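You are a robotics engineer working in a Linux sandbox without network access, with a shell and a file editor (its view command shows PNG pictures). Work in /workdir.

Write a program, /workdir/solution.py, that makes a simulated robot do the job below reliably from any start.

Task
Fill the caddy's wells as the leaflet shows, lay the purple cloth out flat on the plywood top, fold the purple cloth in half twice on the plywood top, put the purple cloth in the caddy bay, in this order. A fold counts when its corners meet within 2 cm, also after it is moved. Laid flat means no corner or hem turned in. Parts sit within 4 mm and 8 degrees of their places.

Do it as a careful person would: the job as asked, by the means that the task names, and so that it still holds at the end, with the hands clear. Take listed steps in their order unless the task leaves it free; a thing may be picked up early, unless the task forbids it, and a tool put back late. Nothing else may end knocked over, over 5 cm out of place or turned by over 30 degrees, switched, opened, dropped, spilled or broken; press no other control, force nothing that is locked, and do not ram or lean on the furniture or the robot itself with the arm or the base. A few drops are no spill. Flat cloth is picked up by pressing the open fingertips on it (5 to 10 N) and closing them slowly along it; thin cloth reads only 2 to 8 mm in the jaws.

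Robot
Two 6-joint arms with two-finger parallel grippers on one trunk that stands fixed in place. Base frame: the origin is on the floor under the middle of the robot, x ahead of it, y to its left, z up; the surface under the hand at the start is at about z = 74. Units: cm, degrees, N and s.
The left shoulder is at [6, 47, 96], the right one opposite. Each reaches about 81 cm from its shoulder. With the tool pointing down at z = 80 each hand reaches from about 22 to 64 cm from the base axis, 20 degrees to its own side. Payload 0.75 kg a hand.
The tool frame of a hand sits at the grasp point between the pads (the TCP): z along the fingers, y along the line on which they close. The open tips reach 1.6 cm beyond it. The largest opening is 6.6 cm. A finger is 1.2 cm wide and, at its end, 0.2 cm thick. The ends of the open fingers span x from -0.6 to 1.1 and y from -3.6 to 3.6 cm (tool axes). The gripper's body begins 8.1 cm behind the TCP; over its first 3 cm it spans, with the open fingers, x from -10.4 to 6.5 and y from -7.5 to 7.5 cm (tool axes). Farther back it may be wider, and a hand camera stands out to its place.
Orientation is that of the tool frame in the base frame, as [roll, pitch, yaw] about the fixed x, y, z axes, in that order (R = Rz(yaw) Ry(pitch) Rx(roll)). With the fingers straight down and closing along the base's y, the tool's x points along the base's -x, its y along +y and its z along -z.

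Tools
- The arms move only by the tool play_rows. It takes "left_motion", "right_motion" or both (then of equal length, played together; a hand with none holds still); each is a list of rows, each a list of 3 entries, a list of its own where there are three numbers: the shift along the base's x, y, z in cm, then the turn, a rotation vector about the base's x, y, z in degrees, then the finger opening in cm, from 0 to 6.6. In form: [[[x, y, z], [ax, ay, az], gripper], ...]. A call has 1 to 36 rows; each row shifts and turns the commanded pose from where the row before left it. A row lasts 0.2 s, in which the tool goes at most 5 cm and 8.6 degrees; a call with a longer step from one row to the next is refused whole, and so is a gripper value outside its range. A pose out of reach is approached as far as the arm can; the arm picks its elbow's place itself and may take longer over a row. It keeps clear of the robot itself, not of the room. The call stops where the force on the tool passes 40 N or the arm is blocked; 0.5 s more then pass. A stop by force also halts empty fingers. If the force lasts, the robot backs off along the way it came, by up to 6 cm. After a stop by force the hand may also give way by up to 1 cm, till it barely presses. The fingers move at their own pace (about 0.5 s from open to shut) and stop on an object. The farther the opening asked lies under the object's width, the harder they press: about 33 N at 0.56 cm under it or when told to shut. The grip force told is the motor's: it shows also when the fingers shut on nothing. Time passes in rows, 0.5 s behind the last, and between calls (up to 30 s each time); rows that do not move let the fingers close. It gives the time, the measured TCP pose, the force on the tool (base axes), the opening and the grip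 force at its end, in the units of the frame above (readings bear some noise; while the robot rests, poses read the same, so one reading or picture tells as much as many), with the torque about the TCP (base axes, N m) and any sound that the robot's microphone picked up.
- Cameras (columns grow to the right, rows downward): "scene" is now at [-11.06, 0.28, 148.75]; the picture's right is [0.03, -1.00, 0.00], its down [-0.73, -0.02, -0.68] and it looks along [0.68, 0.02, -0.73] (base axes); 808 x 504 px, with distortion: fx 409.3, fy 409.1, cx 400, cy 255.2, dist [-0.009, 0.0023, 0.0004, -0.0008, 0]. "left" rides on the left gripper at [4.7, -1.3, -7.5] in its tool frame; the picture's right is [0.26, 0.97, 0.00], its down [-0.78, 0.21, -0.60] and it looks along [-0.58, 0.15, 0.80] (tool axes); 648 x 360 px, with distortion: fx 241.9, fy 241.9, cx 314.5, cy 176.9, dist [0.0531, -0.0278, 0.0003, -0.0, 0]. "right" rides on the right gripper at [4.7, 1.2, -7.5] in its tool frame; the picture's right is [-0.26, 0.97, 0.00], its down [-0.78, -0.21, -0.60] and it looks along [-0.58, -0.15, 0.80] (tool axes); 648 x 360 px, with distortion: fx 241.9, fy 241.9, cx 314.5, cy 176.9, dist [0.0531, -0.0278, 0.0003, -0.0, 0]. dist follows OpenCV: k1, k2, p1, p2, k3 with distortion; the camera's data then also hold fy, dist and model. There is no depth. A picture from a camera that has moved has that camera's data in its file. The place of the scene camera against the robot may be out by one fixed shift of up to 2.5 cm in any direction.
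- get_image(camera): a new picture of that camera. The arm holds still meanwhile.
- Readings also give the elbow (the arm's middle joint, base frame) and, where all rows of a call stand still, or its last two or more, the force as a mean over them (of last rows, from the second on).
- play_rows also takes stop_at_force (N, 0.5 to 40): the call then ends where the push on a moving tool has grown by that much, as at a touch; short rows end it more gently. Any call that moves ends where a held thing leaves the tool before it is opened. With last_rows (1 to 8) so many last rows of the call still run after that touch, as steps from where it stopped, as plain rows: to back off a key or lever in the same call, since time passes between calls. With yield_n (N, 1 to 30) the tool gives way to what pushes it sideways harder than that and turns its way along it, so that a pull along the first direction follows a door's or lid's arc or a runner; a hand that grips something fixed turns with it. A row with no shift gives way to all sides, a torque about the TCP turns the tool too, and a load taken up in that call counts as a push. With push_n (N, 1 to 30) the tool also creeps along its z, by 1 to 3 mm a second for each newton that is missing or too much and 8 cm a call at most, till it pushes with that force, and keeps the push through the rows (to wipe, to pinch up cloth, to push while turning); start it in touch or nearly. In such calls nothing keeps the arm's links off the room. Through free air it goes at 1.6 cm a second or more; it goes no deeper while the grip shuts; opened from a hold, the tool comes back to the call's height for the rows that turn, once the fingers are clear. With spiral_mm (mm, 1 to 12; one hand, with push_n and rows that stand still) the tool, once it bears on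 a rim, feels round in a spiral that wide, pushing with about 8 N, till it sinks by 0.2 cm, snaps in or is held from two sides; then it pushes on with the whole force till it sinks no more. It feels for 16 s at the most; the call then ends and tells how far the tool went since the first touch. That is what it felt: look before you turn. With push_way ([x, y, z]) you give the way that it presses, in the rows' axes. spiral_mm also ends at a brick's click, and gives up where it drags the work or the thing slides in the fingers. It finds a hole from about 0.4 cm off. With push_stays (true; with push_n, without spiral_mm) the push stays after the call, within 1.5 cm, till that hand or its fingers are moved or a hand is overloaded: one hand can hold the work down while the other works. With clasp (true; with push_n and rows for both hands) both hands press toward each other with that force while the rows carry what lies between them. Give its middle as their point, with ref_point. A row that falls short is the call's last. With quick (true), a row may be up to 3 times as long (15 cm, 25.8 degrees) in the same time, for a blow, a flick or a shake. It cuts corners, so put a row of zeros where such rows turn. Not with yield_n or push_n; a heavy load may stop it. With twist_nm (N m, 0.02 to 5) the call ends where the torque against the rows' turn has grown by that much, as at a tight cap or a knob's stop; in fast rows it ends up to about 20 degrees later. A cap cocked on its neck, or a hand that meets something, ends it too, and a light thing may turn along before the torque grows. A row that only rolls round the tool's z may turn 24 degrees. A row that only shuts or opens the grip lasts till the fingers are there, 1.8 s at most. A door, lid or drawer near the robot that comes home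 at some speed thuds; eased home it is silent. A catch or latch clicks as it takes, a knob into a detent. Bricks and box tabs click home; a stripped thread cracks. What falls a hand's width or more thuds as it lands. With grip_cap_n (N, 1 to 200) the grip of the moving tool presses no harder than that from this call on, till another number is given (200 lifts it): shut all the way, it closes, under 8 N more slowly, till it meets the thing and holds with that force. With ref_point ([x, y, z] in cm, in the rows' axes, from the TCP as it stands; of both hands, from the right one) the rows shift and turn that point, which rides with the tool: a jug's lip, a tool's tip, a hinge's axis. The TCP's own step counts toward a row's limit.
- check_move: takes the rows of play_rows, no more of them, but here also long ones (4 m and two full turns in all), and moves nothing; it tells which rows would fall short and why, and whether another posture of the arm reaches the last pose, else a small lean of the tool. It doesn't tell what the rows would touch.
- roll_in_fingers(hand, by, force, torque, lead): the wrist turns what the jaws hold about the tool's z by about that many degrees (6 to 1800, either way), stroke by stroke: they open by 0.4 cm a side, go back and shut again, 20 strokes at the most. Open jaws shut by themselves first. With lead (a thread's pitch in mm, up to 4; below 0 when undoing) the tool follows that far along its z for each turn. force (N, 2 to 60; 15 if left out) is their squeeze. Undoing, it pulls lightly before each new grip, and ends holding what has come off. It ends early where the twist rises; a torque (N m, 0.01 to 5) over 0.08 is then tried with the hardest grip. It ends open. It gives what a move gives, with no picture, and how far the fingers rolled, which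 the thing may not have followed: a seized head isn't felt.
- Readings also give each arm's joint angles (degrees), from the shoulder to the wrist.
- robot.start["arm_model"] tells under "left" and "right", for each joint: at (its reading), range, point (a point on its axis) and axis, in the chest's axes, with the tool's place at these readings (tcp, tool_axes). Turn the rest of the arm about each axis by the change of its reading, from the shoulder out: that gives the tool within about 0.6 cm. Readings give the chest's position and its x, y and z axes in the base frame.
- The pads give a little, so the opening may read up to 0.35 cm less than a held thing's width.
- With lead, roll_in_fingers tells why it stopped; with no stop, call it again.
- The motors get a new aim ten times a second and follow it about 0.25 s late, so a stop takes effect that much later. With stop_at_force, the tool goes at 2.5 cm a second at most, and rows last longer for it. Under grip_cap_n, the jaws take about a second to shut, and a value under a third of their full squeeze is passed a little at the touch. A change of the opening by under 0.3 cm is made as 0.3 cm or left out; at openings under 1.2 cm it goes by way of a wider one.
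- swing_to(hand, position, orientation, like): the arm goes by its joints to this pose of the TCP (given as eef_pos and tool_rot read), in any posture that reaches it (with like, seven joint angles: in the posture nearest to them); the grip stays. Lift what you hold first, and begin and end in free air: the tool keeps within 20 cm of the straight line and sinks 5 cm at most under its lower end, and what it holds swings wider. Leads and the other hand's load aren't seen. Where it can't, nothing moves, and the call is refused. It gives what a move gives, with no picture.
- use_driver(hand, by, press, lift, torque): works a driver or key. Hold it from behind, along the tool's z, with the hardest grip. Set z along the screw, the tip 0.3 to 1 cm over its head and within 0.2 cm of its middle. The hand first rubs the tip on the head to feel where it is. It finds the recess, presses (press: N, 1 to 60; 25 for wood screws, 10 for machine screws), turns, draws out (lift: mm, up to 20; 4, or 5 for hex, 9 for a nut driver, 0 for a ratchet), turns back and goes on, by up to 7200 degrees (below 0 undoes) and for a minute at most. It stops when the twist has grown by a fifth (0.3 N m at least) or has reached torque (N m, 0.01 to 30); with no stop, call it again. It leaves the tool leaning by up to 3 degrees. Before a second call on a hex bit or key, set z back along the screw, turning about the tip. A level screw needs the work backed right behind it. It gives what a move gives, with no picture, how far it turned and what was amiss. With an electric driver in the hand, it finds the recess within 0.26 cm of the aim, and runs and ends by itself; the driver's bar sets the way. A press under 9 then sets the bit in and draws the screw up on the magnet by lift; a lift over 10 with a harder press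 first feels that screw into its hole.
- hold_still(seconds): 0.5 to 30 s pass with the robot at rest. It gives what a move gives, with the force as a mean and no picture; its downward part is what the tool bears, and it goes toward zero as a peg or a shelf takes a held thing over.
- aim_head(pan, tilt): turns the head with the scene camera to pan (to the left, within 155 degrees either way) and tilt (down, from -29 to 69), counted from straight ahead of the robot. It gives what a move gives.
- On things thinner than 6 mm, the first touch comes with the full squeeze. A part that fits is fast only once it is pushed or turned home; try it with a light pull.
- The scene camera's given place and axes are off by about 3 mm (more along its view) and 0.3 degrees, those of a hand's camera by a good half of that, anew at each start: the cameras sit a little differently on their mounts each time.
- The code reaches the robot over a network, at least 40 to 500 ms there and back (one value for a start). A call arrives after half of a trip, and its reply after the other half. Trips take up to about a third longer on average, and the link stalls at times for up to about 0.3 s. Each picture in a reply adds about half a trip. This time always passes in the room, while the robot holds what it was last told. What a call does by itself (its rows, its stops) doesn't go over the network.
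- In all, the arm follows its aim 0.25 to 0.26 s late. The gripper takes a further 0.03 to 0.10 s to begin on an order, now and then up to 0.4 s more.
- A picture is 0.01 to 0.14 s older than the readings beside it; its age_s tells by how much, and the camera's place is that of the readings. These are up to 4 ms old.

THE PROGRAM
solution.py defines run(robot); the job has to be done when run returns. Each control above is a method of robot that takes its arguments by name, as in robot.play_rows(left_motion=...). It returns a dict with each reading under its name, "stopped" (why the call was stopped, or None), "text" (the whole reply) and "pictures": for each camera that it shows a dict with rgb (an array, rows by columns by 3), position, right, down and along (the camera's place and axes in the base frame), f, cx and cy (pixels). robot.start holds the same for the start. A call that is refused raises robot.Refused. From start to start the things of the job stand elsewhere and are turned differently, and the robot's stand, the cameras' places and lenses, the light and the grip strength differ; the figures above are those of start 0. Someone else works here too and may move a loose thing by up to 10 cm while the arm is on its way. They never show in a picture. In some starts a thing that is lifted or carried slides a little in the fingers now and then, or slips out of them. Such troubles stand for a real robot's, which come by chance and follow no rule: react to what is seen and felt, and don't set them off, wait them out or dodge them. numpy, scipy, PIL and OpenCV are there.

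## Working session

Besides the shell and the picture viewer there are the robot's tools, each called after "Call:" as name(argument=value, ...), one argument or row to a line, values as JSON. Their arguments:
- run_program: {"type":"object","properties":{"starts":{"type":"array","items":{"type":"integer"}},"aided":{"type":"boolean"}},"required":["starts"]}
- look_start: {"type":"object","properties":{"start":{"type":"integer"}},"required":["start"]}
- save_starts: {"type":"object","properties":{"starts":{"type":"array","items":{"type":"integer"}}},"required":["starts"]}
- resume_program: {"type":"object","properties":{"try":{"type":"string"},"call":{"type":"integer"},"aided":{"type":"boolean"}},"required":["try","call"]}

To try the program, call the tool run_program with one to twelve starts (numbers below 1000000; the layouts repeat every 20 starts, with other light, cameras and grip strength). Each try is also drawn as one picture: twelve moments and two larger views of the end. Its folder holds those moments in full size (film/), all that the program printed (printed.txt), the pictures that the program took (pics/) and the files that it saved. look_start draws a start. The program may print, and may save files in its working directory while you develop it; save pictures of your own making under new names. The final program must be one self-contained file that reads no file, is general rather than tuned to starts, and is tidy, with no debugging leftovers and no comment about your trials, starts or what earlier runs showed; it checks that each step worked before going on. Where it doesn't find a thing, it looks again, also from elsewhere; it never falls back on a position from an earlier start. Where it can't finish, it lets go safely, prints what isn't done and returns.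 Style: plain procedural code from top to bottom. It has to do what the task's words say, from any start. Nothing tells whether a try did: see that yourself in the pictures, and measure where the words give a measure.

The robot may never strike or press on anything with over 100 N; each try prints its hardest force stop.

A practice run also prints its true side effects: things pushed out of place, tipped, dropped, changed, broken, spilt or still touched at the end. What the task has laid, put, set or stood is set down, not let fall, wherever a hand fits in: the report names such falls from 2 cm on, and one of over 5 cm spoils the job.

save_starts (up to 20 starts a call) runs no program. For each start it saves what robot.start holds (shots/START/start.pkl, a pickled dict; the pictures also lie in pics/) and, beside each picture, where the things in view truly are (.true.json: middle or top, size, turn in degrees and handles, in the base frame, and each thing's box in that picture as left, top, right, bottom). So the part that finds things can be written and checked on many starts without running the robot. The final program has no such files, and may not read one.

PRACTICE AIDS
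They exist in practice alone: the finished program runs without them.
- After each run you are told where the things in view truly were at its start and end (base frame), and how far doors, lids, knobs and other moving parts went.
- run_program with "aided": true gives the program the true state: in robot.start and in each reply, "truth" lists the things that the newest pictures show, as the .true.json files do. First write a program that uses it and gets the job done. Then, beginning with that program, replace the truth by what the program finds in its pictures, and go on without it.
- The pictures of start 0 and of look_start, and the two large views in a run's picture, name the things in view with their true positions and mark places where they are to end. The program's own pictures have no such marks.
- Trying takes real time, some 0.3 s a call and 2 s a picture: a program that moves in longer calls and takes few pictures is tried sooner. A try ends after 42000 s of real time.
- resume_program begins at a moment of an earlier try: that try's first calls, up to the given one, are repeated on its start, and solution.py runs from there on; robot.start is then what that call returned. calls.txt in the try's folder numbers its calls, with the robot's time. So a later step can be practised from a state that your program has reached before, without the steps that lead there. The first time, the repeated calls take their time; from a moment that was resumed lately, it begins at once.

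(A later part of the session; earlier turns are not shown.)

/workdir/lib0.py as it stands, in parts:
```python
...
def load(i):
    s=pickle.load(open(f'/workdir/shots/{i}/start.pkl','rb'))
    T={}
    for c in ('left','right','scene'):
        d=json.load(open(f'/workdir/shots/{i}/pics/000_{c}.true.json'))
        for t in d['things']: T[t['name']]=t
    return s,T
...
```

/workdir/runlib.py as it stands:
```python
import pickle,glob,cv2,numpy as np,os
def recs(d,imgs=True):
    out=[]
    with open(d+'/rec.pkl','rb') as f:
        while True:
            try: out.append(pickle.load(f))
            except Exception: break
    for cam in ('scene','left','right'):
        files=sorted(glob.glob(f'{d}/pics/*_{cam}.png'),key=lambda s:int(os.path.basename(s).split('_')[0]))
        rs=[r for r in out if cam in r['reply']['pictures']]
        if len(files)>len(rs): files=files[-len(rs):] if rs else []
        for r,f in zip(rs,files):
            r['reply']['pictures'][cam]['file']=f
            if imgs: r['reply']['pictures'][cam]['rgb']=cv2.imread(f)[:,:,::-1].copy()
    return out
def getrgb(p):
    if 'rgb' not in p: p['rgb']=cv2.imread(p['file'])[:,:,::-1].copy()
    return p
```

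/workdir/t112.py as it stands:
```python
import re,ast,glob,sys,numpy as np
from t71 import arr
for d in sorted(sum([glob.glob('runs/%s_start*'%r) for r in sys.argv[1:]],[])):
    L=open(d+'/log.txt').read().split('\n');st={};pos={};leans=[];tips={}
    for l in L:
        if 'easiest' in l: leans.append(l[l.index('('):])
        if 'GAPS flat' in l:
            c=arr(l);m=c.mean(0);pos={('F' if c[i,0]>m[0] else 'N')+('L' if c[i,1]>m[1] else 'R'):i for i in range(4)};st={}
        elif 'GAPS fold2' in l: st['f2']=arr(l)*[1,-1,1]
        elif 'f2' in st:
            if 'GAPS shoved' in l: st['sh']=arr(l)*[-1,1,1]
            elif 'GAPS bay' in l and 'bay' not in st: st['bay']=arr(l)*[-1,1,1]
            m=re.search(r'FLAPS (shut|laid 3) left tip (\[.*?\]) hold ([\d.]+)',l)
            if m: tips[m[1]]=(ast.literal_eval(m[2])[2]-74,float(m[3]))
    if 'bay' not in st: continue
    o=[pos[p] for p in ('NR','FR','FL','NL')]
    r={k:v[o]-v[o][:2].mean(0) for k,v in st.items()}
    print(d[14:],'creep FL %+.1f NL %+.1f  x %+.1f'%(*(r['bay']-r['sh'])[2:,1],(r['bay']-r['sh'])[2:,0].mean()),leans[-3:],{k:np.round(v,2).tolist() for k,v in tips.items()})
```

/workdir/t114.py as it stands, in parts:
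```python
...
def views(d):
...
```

View /workdir/tmp/a.png

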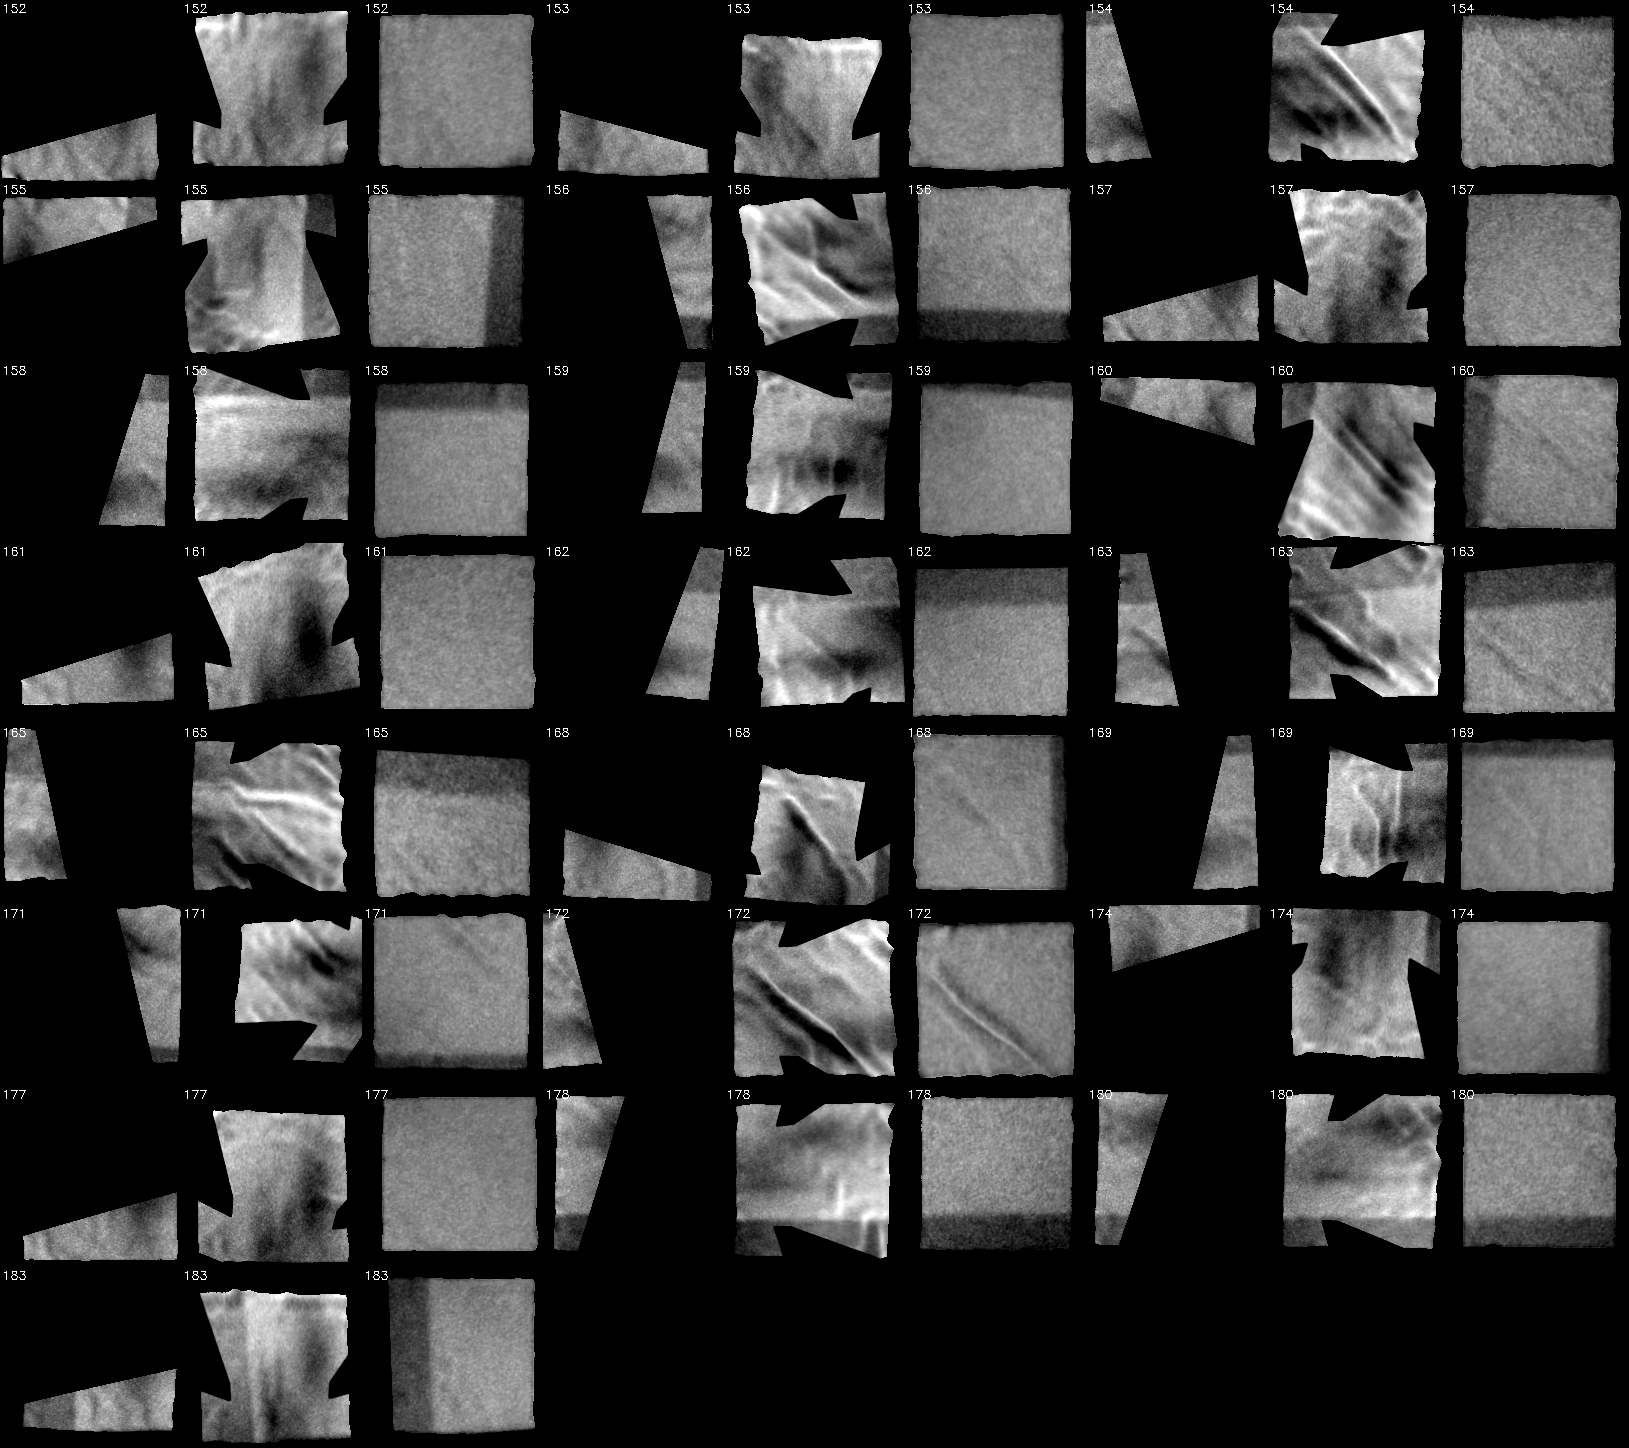

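```bash
cd /workdir && cat > t115.py <<'E'
# wrinkle direction score in the hem views
import sys,glob,cv2,numpy as np,pickle,os
from scipy import ndimage
from t114 import views
if not os.path.exists('tmp/views114.pkl'):
    V={}
    for d in sorted(sum([glob.glob('runs/%s_start*'%r) for r in ('041','044','045','058')],[])):
        try: v=views(d)
        except Exception as e: print(d,e);continue
        if v: V[d[-3:]]=v
    pickle.dump(V,open('tmp/views114.pkl','wb'))
V=pickle.load(open('tmp/views114.pkl','rb'))
def score(im,s,el,p):
    g=np.log(im.astype(np.float32)[...,1]+10);m=(im[...,2].astype(int)-im[...,1]>20)
    m=ndimage.binary_erosion(m,iterations=int(3+2*s))
    if m.sum()<200: return 0
    hxy=ndimage.gaussian_filter(g,s,order=(1,1));hxx=ndimage.gaussian_filter(g,s,order=(0,2));hyy=ndimage.gaussian_filter(g,s,order=(2,0))
    a,b=(hxx+hyy)/2-hxy,(hxx+hyy)/2+hxy   # curvature across the main diagonal / across the other
    if el:
        k=np.eye(el,dtype=np.float32)/el
        a=cv2.filter2D(a*m,-1,k);b=cv2.filter2D(b*m,-1,k[::-1].copy())
    return np.log(np.mean(np.abs(a[m])**p)/np.mean(np.abs(b[m])**p))/p
for s in(1.5,2.2,3):
  for el in(0,7,13):
    for p in(1,2):
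        S=np.array([[score(im,s,el,p) for im in v] for v in V.values()])
        print(s,el,p,'mean',S.mean(0).round(2),'sd',S.std(0).round(2),'wrong',(S<0).sum(0),'both',(S[:,:2].sum(1)<0).sum(),'all',(S.sum(1)<0).sum(),len(S))
E
python3 t115.py
```

```text
1.5 0 1 mean [0.08 0.25 0.05] sd [0.14 0.3  0.1 ] wrong [ 7 10 15] both 6 all 8 42
1.5 0 2 mean [0.09 0.32 0.06] sd [0.2  0.36 0.12] wrong [ 9  8 15] both 7 all 9 42
1.5 7 1 mean [0.1  0.33 0.07] sd [0.19 0.37 0.13] wrong [10  9 14] both 6 all 7 42
1.5 7 2 mean [0.12 0.43 0.09] sd [0.25 0.45 0.17] wrong [10  8 11] both 6 all 7 42
1.5 13 1 mean [0.12 0.4  0.09] sd [0.22 0.43 0.15] wrong [10  8 10] both 6 all 7 42
1.5 13 2 mean [0.15 0.52 0.12] sd [0.29 0.52 0.2 ] wrong [10  8  8] both 5 all 7 42
2.2 0 1 mean [0.13 0.39 0.11] sd [0.23 0.4  0.14] wrong [9 8 5] both 5 all 4 42
2.2 0 2 mean [0.16 0.44 0.14] sd [0.29 0.45 0.19] wrong [12  8  6] both 6 all 5 42
2.2 7 1 mean [0.16 0.45 0.13] sd [0.27 0.45 0.17] wrong [9 8 5] both 4 all 4 42
2.2 7 2 mean [0.2  0.52 0.18] sd [0.34 0.51 0.23] wrong [9 8 6] both 4 all 4 42
2.2 13 1 mean [0.2  0.52 0.17] sd [0.3  0.51 0.2 ] wrong [9 8 6] both 4 all 4 42
2.2 13 2 mean [0.25 0.62 0.23] sd [0.38 0.58 0.27] wrong [8 8 6] both 3 all 4 42
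3 0 1 mean [0.17 0.45 0.16] sd [0.26 0.44 0.19] wrong [12  8  5] both 4 all 4 42
3 0 2 mean [0.17 0.5  0.21] sd [0.33 0.48 0.24] wrong [12  8  5] both 7 all 3 42
3 7 1 mean [0.2  0.5  0.19] sd [0.29 0.47 0.21] wrong [11  8  4] both 4 all 4 42
3 7 2 mean [0.23 0.56 0.24] sd [0.36 0.53 0.27] wrong [11  8  6] both 3 all 3 42
3 13 1 mean [0.24 0.56 0.22] sd [0.31 0.52 0.23] wrong [10  8  5] both 4 all 4 42
3 13 2 mean [0.27 0.65 0.28] sd [0.39 0.58 0.3 ] wrong [7 8 6] both 3 all 3 42
```

```bash
cd /workdir && cat t111.py; python3 t111.py 044_start149 045_start163 045_start154 058_start168 045_start156 044_start147 044_start144 058_start165| cut -c1-200; python3 t112.py 041 044 045 058 | cut -c1-200
```

```text
# all four corners through the transport, relative to the lower two (x outward at the hems, y outward at the open end, z)
import re,ast,glob,sys,numpy as np
from t71 import arr
for d in sorted(sum([glob.glob('runs/'+r+'*') for r in sys.argv[1:]],[])):
    L=open(d+'/log.txt').read().split('\n');st={};pos={}
    for l in L:
        if 'GAPS flat' in l:
            c=arr(l);m=c.mean(0);pos={('F' if c[i,0]>m[0] else 'N')+('L' if c[i,1]>m[1] else 'R'):i for i in range(4)};st={}
        elif 'GAPS fold2' in l: st['f2']=arr(l)*[1,-1,1]
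        elif 'f2' in st:
            if 'GAPS shoved' in l: st['sh']=arr(l)*[-1,1,1]
            elif 'GAPS bay' in l: st['bay']=arr(l)*[-1,1,1]
            m=re.search(r'FLAPS (shut|hung 3|landed 3|laid 3) left.*?A(\[.*?\]) B(\[.*?\]) C(\[.*?\]) D(\[.*?\])',l)
            if m: st[m[1]]=np.array([ast.literal_eval(m[k]) for k in (2,3,4,5)])*[-1,1,1]+[0,0,74.1]
    if 'bay' not in st: continue
    print(d[5:],[l[l.index('grip'):] for l in L if '] grip [' in l][-1:])
    for k,v in st.items():
        c=v[[pos[p] for p in ('NR','FR','FL','NL')]]; m=c[:2].mean(0); 
        print('   %-9s'%k,' '.join('%s %+.1f,%+.1f,%.1f'%(n,*(p-[m[0],m[1],74.1])) for n,p in zip(('NR','FR','FL','NL'),c)), ' lower at %.1f %.1f'%tuple(m[:2]))
044_start144 ['grip [-1.8, 5.88] [-1.7, 5.92] 0 0']
   f2        NR -0.2,-0.2,0.0 FR +0.2,+0.2,0.4 FL +0.1,+1.4,0.3 NL -0.3,+1.2,0.5  lower at 42.2 -41.4
   sh        NR -0.2,-0.2,0.0 FR +0.2,+0.2,0.3 FL +0.1,+1.2,0.4 NL +0.1,+0.9,0.6  lower at -28.8 69.3
   shut      NR -0.2,-0.2,0.0 FR +0.2,+0.2,0.4 FL -0.0,+1.2,0.8 NL -0.1,+0.9,1.0  lower at 5.3 1.1
   hung 3    NR -0.3,+0.4,17.8 FR +0.3,-0.3,19.1 FL +0.2,-0.0,20.2 NL +0.0,-0.3,20.1  lower at 5.0 1.0
   landed 3  NR -0.8,+0.9,10.6 FR +0.8,-0.9,11.9 FL +0.8,-0.8,12.9 NL +0.5,-1.4,12.8  lower at 4.5 1.9
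   laid 3    NR -0.3,-0.1,0.9 FR +0.3,+0.2,1.9 FL +0.3,+0.5,2.9 NL +0.1,+0.1,2.9  lower at 4.8 1.6
   bay       NR -0.2,-0.3,0.4 FR +0.2,+0.3,0.8 FL +0.2,+0.8,1.0 NL +0.2,+0.3,1.1  lower at -33.3 0.6
044_start147 ['grip [-1.8, 5.39] [-1.59, 5.23] 0 0']
   f2        NR -0.0,+0.0,0.0 FR +0.1,+0.0,0.2 FL +0.3,+1.5,0.1 NL -0.5,+1.5,0.4  lower at 41.8 -43.7
   sh        NR -0.1,+0.0,-0.7 FR +0.1,+0.0,-0.6 FL +0.2,+1.4,-1.1 NL -0.4,+1.3,-0.6  lower at -27.9 73.0
   shut      NR -0.1,+0.0,-0.1 FR +0.1,+0.0,0.0 FL +0.1,+1.4,0.2 NL -0.3,+1.1,0.9  lower at 5.7 1.8
   hung 3    NR -0.7,+0.4,17.5 FR +0.8,-0.4,17.9 FL +0.6,+0.5,18.9 NL +2.1,-2.3,20.1  lower at 3.3 4.3
   landed 3  NR -0.7,+0.4,10.6 FR +0.7,-0.4,10.6 FL +0.4,+0.5,11.7 NL +1.7,-2.0,12.9  lower at 3.6 4.1
   laid 3    NR -0.1,+0.1,1.2 FR +0.1,-0.1,1.4 FL +1.1,+0.4,1.9 NL +1.0,-0.3,2.7  lower at 3.9 3.7
   bay       NR -0.1,+0.0,0.4 FR +0.2,+0.0,0.5 FL +0.7,+0.4,0.7 NL +0.5,-0.2,0.9  lower at -23.4 5.1
044_start149 ['grip [-1.8, 5.69] [-1.73, 5.62] 0 0']
   f2        NR -0.1,+0.2,0.0 FR +0.1,-0.2,0.2 FL +0.0,+0.7,0.2 NL -0.5,+0.2,0.5  lower at 43.2 -42.9
   sh        NR -0.2,+0.1,-1.0 FR +0.1,-0.1,-0.1 FL +0.2,+0.3,-0.1 NL +0.1,-0.9,0.7  lower at -29.1 72.0
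   shut      NR -0.2,+0.1,-0.2 FR +0.2,-0.1,0.4 FL +0.3,+0.1,0.5 NL +0.5,-1.2,0.9  lower at 5.5 2.4
   hung 3    NR -0.5,+0.4,18.7 FR +0.4,-0.4,18.3 FL +0.6,-0.2,18.7 NL +0.6,-1.0,18.1  lower at 4.7 3.3
   landed 3  NR -0.4,+0.2,11.0 FR +0.3,-0.2,11.2 FL +0.3,-0.1,11.8 NL +0.6,-1.1,10.9  lower at 4.6 3.4
   laid 3    NR -0.2,+0.2,1.1 FR +0.2,-0.2,1.8 FL +1.1,-0.5,2.2 NL +1.2,-1.8,1.8  lower at 4.3 3.5
   bay       NR -0.2,+0.0,0.4 FR +0.2,-0.0,0.5 FL +0.6,-0.5,0.6 NL +0.8,-1.9,1.0  lower at -34.4 3.8
045_start154 ['grip [-1.8, 5.62] [-1.58, 5.46] 0 0']
   f2        NR +1.4,-0.1,0.0 FR -1.4,+0.2,0.1 FL +0.9,+0.1,0.4 NL +0.4,-0.1,0.8  lower at 41.9 -43.0
   sh        NR +1.4,-0.1,-0.9 FR -1.4,+0.1,-1.0 FL +1.3,-0.1,0.3 NL +1.2,-1.0,0.6  lower at -30.5 73.7
   shut      NR +1.4,+0.1,-0.2 FR -1.4,-0.1,0.8 FL +1.4,-0.3,1.3 NL +1.5,-1.1,1.1  lower at 3.6 2.6
   hung 3    NR -1.1,+1.1,16.1 FR +1.0,-1.1,19.0 FL +3.8,-2.0,19.7 NL +4.0,-2.7,19.2  lower at 1.8 3.2
   landed 3  NR -0.1,+1.4,10.3 FR +0.1,-1.4,12.3 FL +3.1,-2.4,12.7 NL +3.1,-2.7,12.0  lower at 2.6 3.1
   laid 3    NR +1.0,+0.8,1.4 FR -0.9,-0.8,2.9 FL +1.9,-0.9,3.3 NL +1.9,-1.5,2.9  lower at 3.5 3.0
   bay       NR +1.2,+0.0,0.4 FR -1.2,+0.0,0.4 FL +1.8,-0.8,0.8 NL +1.9,-1.8,0.9  lower at -35.0 4.7
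045_start156 ['grip [-1.8, 5.72] [-1.71, 5.69] 0 0']
   f2        NR +0.0,+0.1,0.0 FR +0.0,-0.0,0.2 FL +0.0,+0.9,0.3 NL -0.6,+0.6,0.5  lower at 42.1 -44.0
   sh        NR -0.1,-0.0,-0.8 FR +0.1,+0.0,0.0 FL +0.1,+0.8,0.0 NL -0.6,+0.4,0.3  lower at -27.9 72.5
   shut      NR -0.1,+0.1,0.0 FR +0.0,-0.1,0.2 FL +0.0,+0.6,0.4 NL -0.5,+0.2,0.9  lower at 5.7 2.0
   hung 3    NR -0.2,+0.4,18.8 FR +0.2,-0.4,18.9 FL +0.2,-0.4,20.0 NL -0.2,-0.9,19.7  lower at 5.3 2.1
   landed 3  NR -0.3,+0.4,11.6 FR +0.3,-0.4,11.7 FL +0.4,-0.4,12.6 NL +0.0,-1.1,12.2  lower at 5.0 2.6
   laid 3    NR -0.2,+0.2,1.1 FR +0.2,-0.2,1.9 FL +0.3,-0.2,2.0 NL +0.2,-1.1,2.4  lower at 4.8 3.2
   bay       NR -0.1,+0.0,0.4 FR +0.1,-0.1,0.6 FL +0.1,-0.4,0.8 NL -0.3,-1.2,0.9  lower at -28.2 4.7
045_start163 ['grip [-1.8, 5.96] [-1.83, 6.17] 0 0']
   f2        NR -0.1,+0.0,0.0 FR +0.1,-0.0,0.2 FL +0.4,+1.2,0.4 NL +0.2,+0.5,1.0  lower at 41.2 -39.8
   sh        NR -0.1,+0.0,0.0 FR +0.1,-0.0,0.1 FL +0.5,+1.0,0.2 NL +0.5,+0.2,1.1  lower at -27.9 69.0
   shut      NR -0.1,+0.1,0.0 FR +0.1,-0.0,0.2 FL +0.5,+1.2,0.7 NL +0.5,+0.1,1.3  lower at 5.1 0.6
   hung 3    NR -0.2,+0.1,18.9 FR +0.1,-0.1,18.9 FL +0.5,+0.5,19.8 NL +0.7,-0.9,19.4  lower at 4.6 2.2
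   landed 3  NR -0.1,+0.1,11.6 FR +0.2,-0.1,11.6 FL +0.7,+0.3,12.6 NL +0.8,-0.7,12.0  lower at 4.3 2.5
   laid 3    NR -0.1,+0.2,1.2 FR +0.0,-0.1,1.3 FL +1.8,-0.0,1.7 NL +1.8,-1.2,1.6  lower at 3.2 3.0
   bay       NR -0.1,+0.1,0.4 FR +0.1,-0.1,0.6 FL +1.3,-0.4,0.8 NL +1.4,-1.6,1.4  lower at -24.6 1.8
058_start165 ['grip [-1.8, 5.65] [-1.81, 5.67] 0 0']
   f2        NR -0.1,+0.2,0.1 FR +0.1,-0.2,0.5 FL -0.2,+1.2,0.0 NL -1.4,+1.1,0.6  lower at 41.6 -42.9
   sh        NR -0.1,+0.2,-0.1 FR +0.1,-0.2,0.3 FL -0.2,+1.0,-0.3 NL -1.1,+0.9,0.5  lower at -27.8 71.7
   shut      NR -0.1,+0.2,-0.1 FR +0.1,-0.2,0.4 FL -0.5,+1.0,0.1 NL -1.2,+0.7,1.4  lower at 5.4 1.1
   hung 3    NR -0.5,+0.6,18.6 FR +0.5,-0.6,18.1 FL +0.8,-2.0,20.0 NL -0.0,-2.7,20.2  lower at 4.8 2.9
   landed 3  NR -0.1,+0.2,11.2 FR +0.2,-0.2,10.6 FL +0.7,-1.7,12.8 NL -0.1,-2.4,13.0  lower at 4.8 2.8
   laid 3    NR -0.2,+0.2,0.8 FR +0.2,-0.2,1.2 FL +0.0,+0.0,2.6 NL -0.5,-0.9,3.6  lower at 4.8 2.8
   bay       NR -0.2,+0.2,0.4 FR +0.2,-0.2,0.7 FL -0.2,+0.6,0.4 NL -0.9,+0.1,1.2  lower at -23.1 3.0
058_start168 ['grip [-1.8, 5.52] [-1.81, 5.51] 0 0']
   f2        NR -0.4,+0.0,0.0 FR +0.3,-0.0,0.0 FL +0.8,-0.6,0.0 NL +0.4,-1.2,0.9  lower at 42.5 -42.2
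   sh        NR -0.3,+0.0,-0.7 FR +0.4,-0.1,-0.4 FL +1.0,-0.7,-0.1 NL +0.9,-2.0,0.8  lower at -29.9 73.2
   shut      NR -0.4,+0.1,0.2 FR +0.4,-0.0,0.2 FL +0.9,-0.6,0.1 NL +1.0,-2.0,0.9  lower at 4.5 2.0
   hung 3    NR -0.3,-0.1,18.9 FR +0.4,+0.1,18.9 FL +0.7,+0.0,18.3 NL +1.0,-1.3,17.8  lower at 4.8 2.2
   landed 3  NR -0.3,-0.1,12.1 FR +0.3,+0.0,12.1 FL +0.8,-0.1,11.6 NL +0.9,-1.5,10.8  lower at 4.9 1.9
   laid 3    NR -0.3,+0.0,2.1 FR +0.3,+0.0,2.1 FL +0.9,-0.7,1.6 NL +1.4,-2.1,2.1  lower at 4.2 3.0
   bay       NR -0.4,+0.0,0.4 FR +0.3,+0.0,0.5 FL +0.9,-1.1,0.5 NL +1.1,-2.4,1.5  lower at -34.0 4.0
101 creep FL +0.1 NL -0.6  x +0.4 ['(3.5, 70, 20)', '(5.999875998750406, 0, 0)', '(3.0, 65, 0)'] {'shut': [0.6, 0.39], 'laid 3': [1.7, 0.39]}
103 creep FL -0.7 NL -1.6  x +0.4 ['(5.0, 65, 20)', '(3.0553867760690436, 0, -10)', '(5.0, 55, -10)'] {'shut': [0.8, 0.45], 'laid 3': [2.2, 0.38]}
107 creep FL -0.7 NL -1.0  x +0.2 ['(5.0, 65, 20)', '(1.7999950409308902, 0, 0)', '(4.5, 60, 0)'] {'shut': [0.8, 0.4], 'laid 3': [2.1, 0.36]}
109 creep FL -0.6 NL -1.1  x +0.0 ['(5.0, 65, 20)', '(2.9999840336700565, 0, 0)', '(4.5, 60, 0)'] {'shut': [0.7, 0.4], 'laid 3': [2.2, 0.36]}
113 creep FL -0.4 NL -0.9  x +0.2 ['(1.0, 75, 10)', '(7.199999903583503, 0, 0)', '(0.0, 75, 0)'] {'shut': [0.7, 0.38], 'laid 3': [2.3, 0.36]}
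115 creep FL -0.6 NL -1.3  x +0.2 ['(0.0, 75, 0)', '(4.499984644437745, 0, 0)', '(0.0, 75, 0)'] {'shut': [0.8, 0.41], 'laid 3': [2.2, 0.41]}
116 creep FL -0.6 NL -0.7  x +0.1 ['(5.0, 65, 20)', '(2.399955414168699, 0, 0)', '(4.5, 60, 0)'] {'shut': [0.7, 0.37], 'laid 3': [2.2, 0.37]}
119 creep FL -0.5 NL -0.8  x +0.2 ['(5.5, 60, 10)', '(2.9999713778100046, 0, 0)', '(4.5, 60, 0)'] {'shut': [0.5, 0.38], 'laid 3': [2.1, 0.38]}
140 creep FL -0.6 NL -0.9  x +0.3 ['(2.0, 75, 20)', '(3.599950196296402, 0, 0)', '(0.0, 75, 0)'] {'shut': [0.5, 0.37], 'laid 3': [2.2, 0.37]}
141 creep FL -0.4 NL -0.5  x -0.2 ['(3.5, 70, 20)', '(5.6993783788551085, 0, 0)', '(1.5, 70, 0)'] {'shut': [0.7, 0.4], 'laid 3': [2.8, 0.37]}
142 creep FL -0.7 NL -0.7  x +0.5 ['(8.0, 55, 20)', '(1.1999984325380268, 0, 0)', '(7.5, 50, 0)'] {'shut': [0.7, 0.38], 'laid 3': [2.1, 0.38]}
143 creep FL -0.8 NL -0.7  x -0.1 ['(5.0, 65, 20)', '(1.7998903579627588, 0, 0)', '(4.5, 60, 0)'] {'shut': [0.8, 0.55], 'laid 3': [2.2, 0.44]}
144 creep FL -0.5 NL -0.6  x +0.1 ['(5.0, 65, 20)', '(2.999952720961013, 0, 0)', '(3.0, 65, 0)'] {'shut': [0.6, 0.39], 'laid 3': [2.2, 0.37]}
145 creep FL -0.9 NL -1.4  x -0.1 ['(5.0, 65, 20)', '(1.4999775461689187, 0, 0)', '(4.5, 60, 0)'] {'shut': [0.7, 0.65], 'laid 3': [2.4, 0.52]}
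146 creep FL -0.6 NL -0.4  x +0.2 ['(0.0, 75, 0)', '(16.948770354534936, 3, 10)', '(1.0, 75, 10)'] {'shut': [0.5, 0.39], 'laid 3': [3.3, 0.39]}
147 creep FL -1.0 NL -1.5  x +0.7 ['(5.0, 65, 20)', '(1.799997273789966, 0, 0)', '(4.5, 60, 0)'] {'shut': [0.9, 0.36], 'laid 3': [2.2, 0.34]}
148 creep FL -0.8 NL -0.9  x -0.0 ['(4.5, 60, 0)', '(2.999999928133281, 0, 0)', '(4.5, 60, 0)'] {'shut': [0.6, 0.38], 'laid 3': [2.2, 0.38]}
149 creep FL -0.7 NL -0.9  x +0.5 ['(5.0, 65, 20)', '(2.999990568116231, 0, 0)', '(4.5, 60, 0)'] {'shut': [0.6, 0.46], 'laid 3': [2.1, 0.45]}
150 creep FL -0.6 NL -1.3  x +0.2 ['(2.0, 75, 20)', '(4.799967855832015, 0, 0)', '(1.5, 70, 0)'] {'shut': [0.8, 0.38], 'laid 3': [2.4, 0.38]}
152 creep FL -0.5 NL -0.8  x -0.1 ['(1.0, 75, 10)', '(5.999928933784364, 0, 0)', '(0.0, 75, 0)'] {'shut': [0.7, 0.41], 'laid 3': [1.9, 0.37]}
153 creep FL -0.2 NL -0.5  x +0.1 ['(1.0, 75, 10)', '(7.199824926533461, 0, 0)', '(0.0, 75, 0)'] {'shut': [0.7, 0.39], 'laid 3': [2.3, 0.36]}
154 creep FL -0.7 NL -0.8  x +0.6 ['(5.0, 65, 20)', '(2.999988046302315, 0, 0)', '(4.5, 60, 0)'] {'shut': [0.7, 0.41], 'laid 3': [2.3, 0.39]}
155 creep FL -1.0 NL -1.0  x -0.1 ['(0.0, 75, 0)', '(4.499897760534548, 0, 0)', '(0.0, 75, 0)'] {'shut': [0.9, 0.39], 'laid 3': [2.3, 0.39]}
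156 creep FL -1.1 NL -1.5  x +0.2 ['(5.0, 65, 20)', '(2.09979463895857, 0, 0)', '(3.0, 65, 0)'] {'shut': [0.7, 0.39], 'laid 3': [2.3, 0.39]}
157 creep FL -1.2 NL -1.3  x +0.1 ['(3.5, 70, 20)', '(5.999909319891141, 0, 0)', '(3.0, 65, 0)'] {'shut': [0.8, 0.4], 'laid 3': [1.8, 0.38]}
158 creep FL -0.7 NL -1.1  x +0.0 ['(2.0, 75, 20)', '(3.599996732519302, 0, 0)', '(1.5, 70, 0)'] {'shut': [0.8, 0.41], 'laid 3': [2.1, 0.39]}
159 creep FL -0.6 NL -1.0  x +0.0 ['(5.0, 65, 20)', '(2.9998148353123844, 0, 0)', '(4.5, 60, 0)'] {'shut': [0.7, 0.39], 'laid 3': [2.3, 0.36]}
160 creep FL -0.9 NL -1.4  x +0.0 ['(2.0, 75, 20)', '(3.5999241536632014, 0, 0)', '(0.0, 75, 0)'] {'shut': [0.5, 0.39], 'laid 3': [2.3, 0.39]}
161 creep FL -0.9 NL -1.1  x +0.1 ['(5.0, 65, 20)', '(5.999922803151235, 0, 0)', '(3.0, 65, 0)'] {'shut': [0.6, 0.42], 'laid 3': [2.1, 0.39]}
162 creep FL -0.4 NL -0.8  x +0.2 ['(8.0, 55, 20)', '(1.1999743096136126, 0, 0)', '(7.5, 50, 0)'] {'shut': [0.8, 0.39], 'laid 3': [2.3, 0.39]}
163 creep FL -1.4 NL -1.8  x +0.9 ['(4.0, 65, 10)', '(1.7999707205446764, 0, 0)', '(4.5, 60, 0)'] {'shut': [0.7, 0.42], 'laid 3': [2.1, 0.39]}
165 creep FL -0.5 NL -0.9  x +0.1 ['(5.0, 65, 20)', '(1.4999954200962125, 0, 0)', '(4.5, 60, 0)'] {'shut': [0.9, 0.4], 'laid 3': [2.1, 0.38]}
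168 creep FL -0.4 NL -0.4  x +0.1 ['(3.5, 70, 20)', '(3.2999962893677606, 0, 0)', '(4.5, 60, 0)'] {'shut': [0.5, 0.42], 'laid 3': [3.0, 0.4]}
169 creep FL -0.3 NL -0.4  x -0.0 ['(5.0, 65, 20)', '(2.9999885640354504, 0, 0)', '(3.0, 65, 0)'] {'shut': [0.6, 0.41], 'laid 3': [2.0, 0.4]}
171 creep FL -1.1 NL -1.3  x +0.0 ['(5.0, 65, 20)', '(2.9999761609465714, 0, 0)', '(4.5, 60, 0)'] {'shut': [0.7, 0.38], 'laid 3': [1.9, 0.36]}
172 creep FL -0.3 NL -0.9  x +0.2 ['(0.0, 75, 0)', '(6.599855755948906, 0, 0)', '(0.0, 75, 0)'] {'shut': [0.7, 0.4], 'laid 3': [2.8, 0.38]}
174 creep FL -0.5 NL -0.7  x -0.1 ['(5.0, 65, 20)', '(2.9999985172716337, 0, 0)', '(4.5, 60, 0)'] {'shut': [0.7, 0.36], 'laid 3': [3.0, 0.36]}
177 creep FL -0.3 NL -0.4  x -0.1 ['(3.5, 70, 20)', '(5.999982696395307, 0, 0)', '(3.0, 65, 0)'] {'shut': [0.9, 0.39], 'laid 3': [1.9, 0.39]}
178 creep FL -0.6 NL -1.0  x +0.2 ['(2.0, 75, 20)', '(3.5999999553448867, 0, 0)', '(1.5, 70, 0)'] {'shut': [0.6, 0.38], 'laid 3': [3.1, 0.38]}
180 creep FL -0.4 NL -0.7  x -0.0 ['(2.0, 75, 20)', '(3.5999981730462647, 0, 0)', '(1.5, 70, 0)'] {'shut': [0.6, 0.39], 'laid 3': [3.2, 0.39]}
183 creep FL -0.6 NL -0.8  x +0.1 ['(5.0, 65, 20)', '(3.358881578175835, 0, -10)', '(5.0, 55, -10)'] {'shut': [1.0, 0.4], 'laid 3': [2.2, 0.4]}
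```

```bash
cd /workdir && wc -l src/*.py && cp -r src tmp/src_v22
```

```text
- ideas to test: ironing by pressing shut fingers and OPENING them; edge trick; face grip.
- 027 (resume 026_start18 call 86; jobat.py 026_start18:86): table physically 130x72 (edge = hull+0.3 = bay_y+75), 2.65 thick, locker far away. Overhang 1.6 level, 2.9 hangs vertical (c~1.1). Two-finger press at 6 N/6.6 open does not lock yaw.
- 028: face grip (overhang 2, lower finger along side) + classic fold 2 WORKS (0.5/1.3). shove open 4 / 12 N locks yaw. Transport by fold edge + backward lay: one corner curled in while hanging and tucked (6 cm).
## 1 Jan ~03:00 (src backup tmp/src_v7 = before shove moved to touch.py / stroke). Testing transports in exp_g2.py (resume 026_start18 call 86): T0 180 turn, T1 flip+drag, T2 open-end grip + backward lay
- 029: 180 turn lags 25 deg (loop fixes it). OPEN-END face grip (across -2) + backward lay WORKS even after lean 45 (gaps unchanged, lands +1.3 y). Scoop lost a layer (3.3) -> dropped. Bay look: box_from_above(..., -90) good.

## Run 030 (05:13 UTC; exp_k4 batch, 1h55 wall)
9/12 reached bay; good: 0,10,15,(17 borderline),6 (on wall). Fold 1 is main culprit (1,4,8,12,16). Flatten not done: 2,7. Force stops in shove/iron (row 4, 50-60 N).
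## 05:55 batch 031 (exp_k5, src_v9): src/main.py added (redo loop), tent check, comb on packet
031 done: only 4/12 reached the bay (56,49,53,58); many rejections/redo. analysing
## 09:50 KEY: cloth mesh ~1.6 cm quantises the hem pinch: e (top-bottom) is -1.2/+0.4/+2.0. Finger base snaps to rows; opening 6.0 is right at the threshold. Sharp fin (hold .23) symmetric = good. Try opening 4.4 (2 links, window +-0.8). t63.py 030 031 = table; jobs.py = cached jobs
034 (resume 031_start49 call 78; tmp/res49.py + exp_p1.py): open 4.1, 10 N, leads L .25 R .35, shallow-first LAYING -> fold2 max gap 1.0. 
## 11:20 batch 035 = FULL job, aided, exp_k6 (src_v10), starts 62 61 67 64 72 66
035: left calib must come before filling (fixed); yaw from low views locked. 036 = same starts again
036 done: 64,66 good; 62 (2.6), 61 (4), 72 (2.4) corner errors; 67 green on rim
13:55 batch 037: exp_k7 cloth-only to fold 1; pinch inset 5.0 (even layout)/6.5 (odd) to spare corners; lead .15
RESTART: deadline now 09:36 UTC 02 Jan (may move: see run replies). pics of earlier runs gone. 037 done
   190 src/base.py
   159 src/caddy.py
    76 src/calib.py
   139 src/camera.py
   148 src/clothsee.py
    47 src/colours.py
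   153 src/dev.py
   377 src/fill.py
   441 src/flatten.py
    89 src/fold.py
   140 src/grasp.py
   127 src/items.py
    73 src/main.py
   283 src/motion.py
   242 src/packet.py
   216 src/partsee.py
   151 src/room.py
   160 src/touch.py
  3211 total
```

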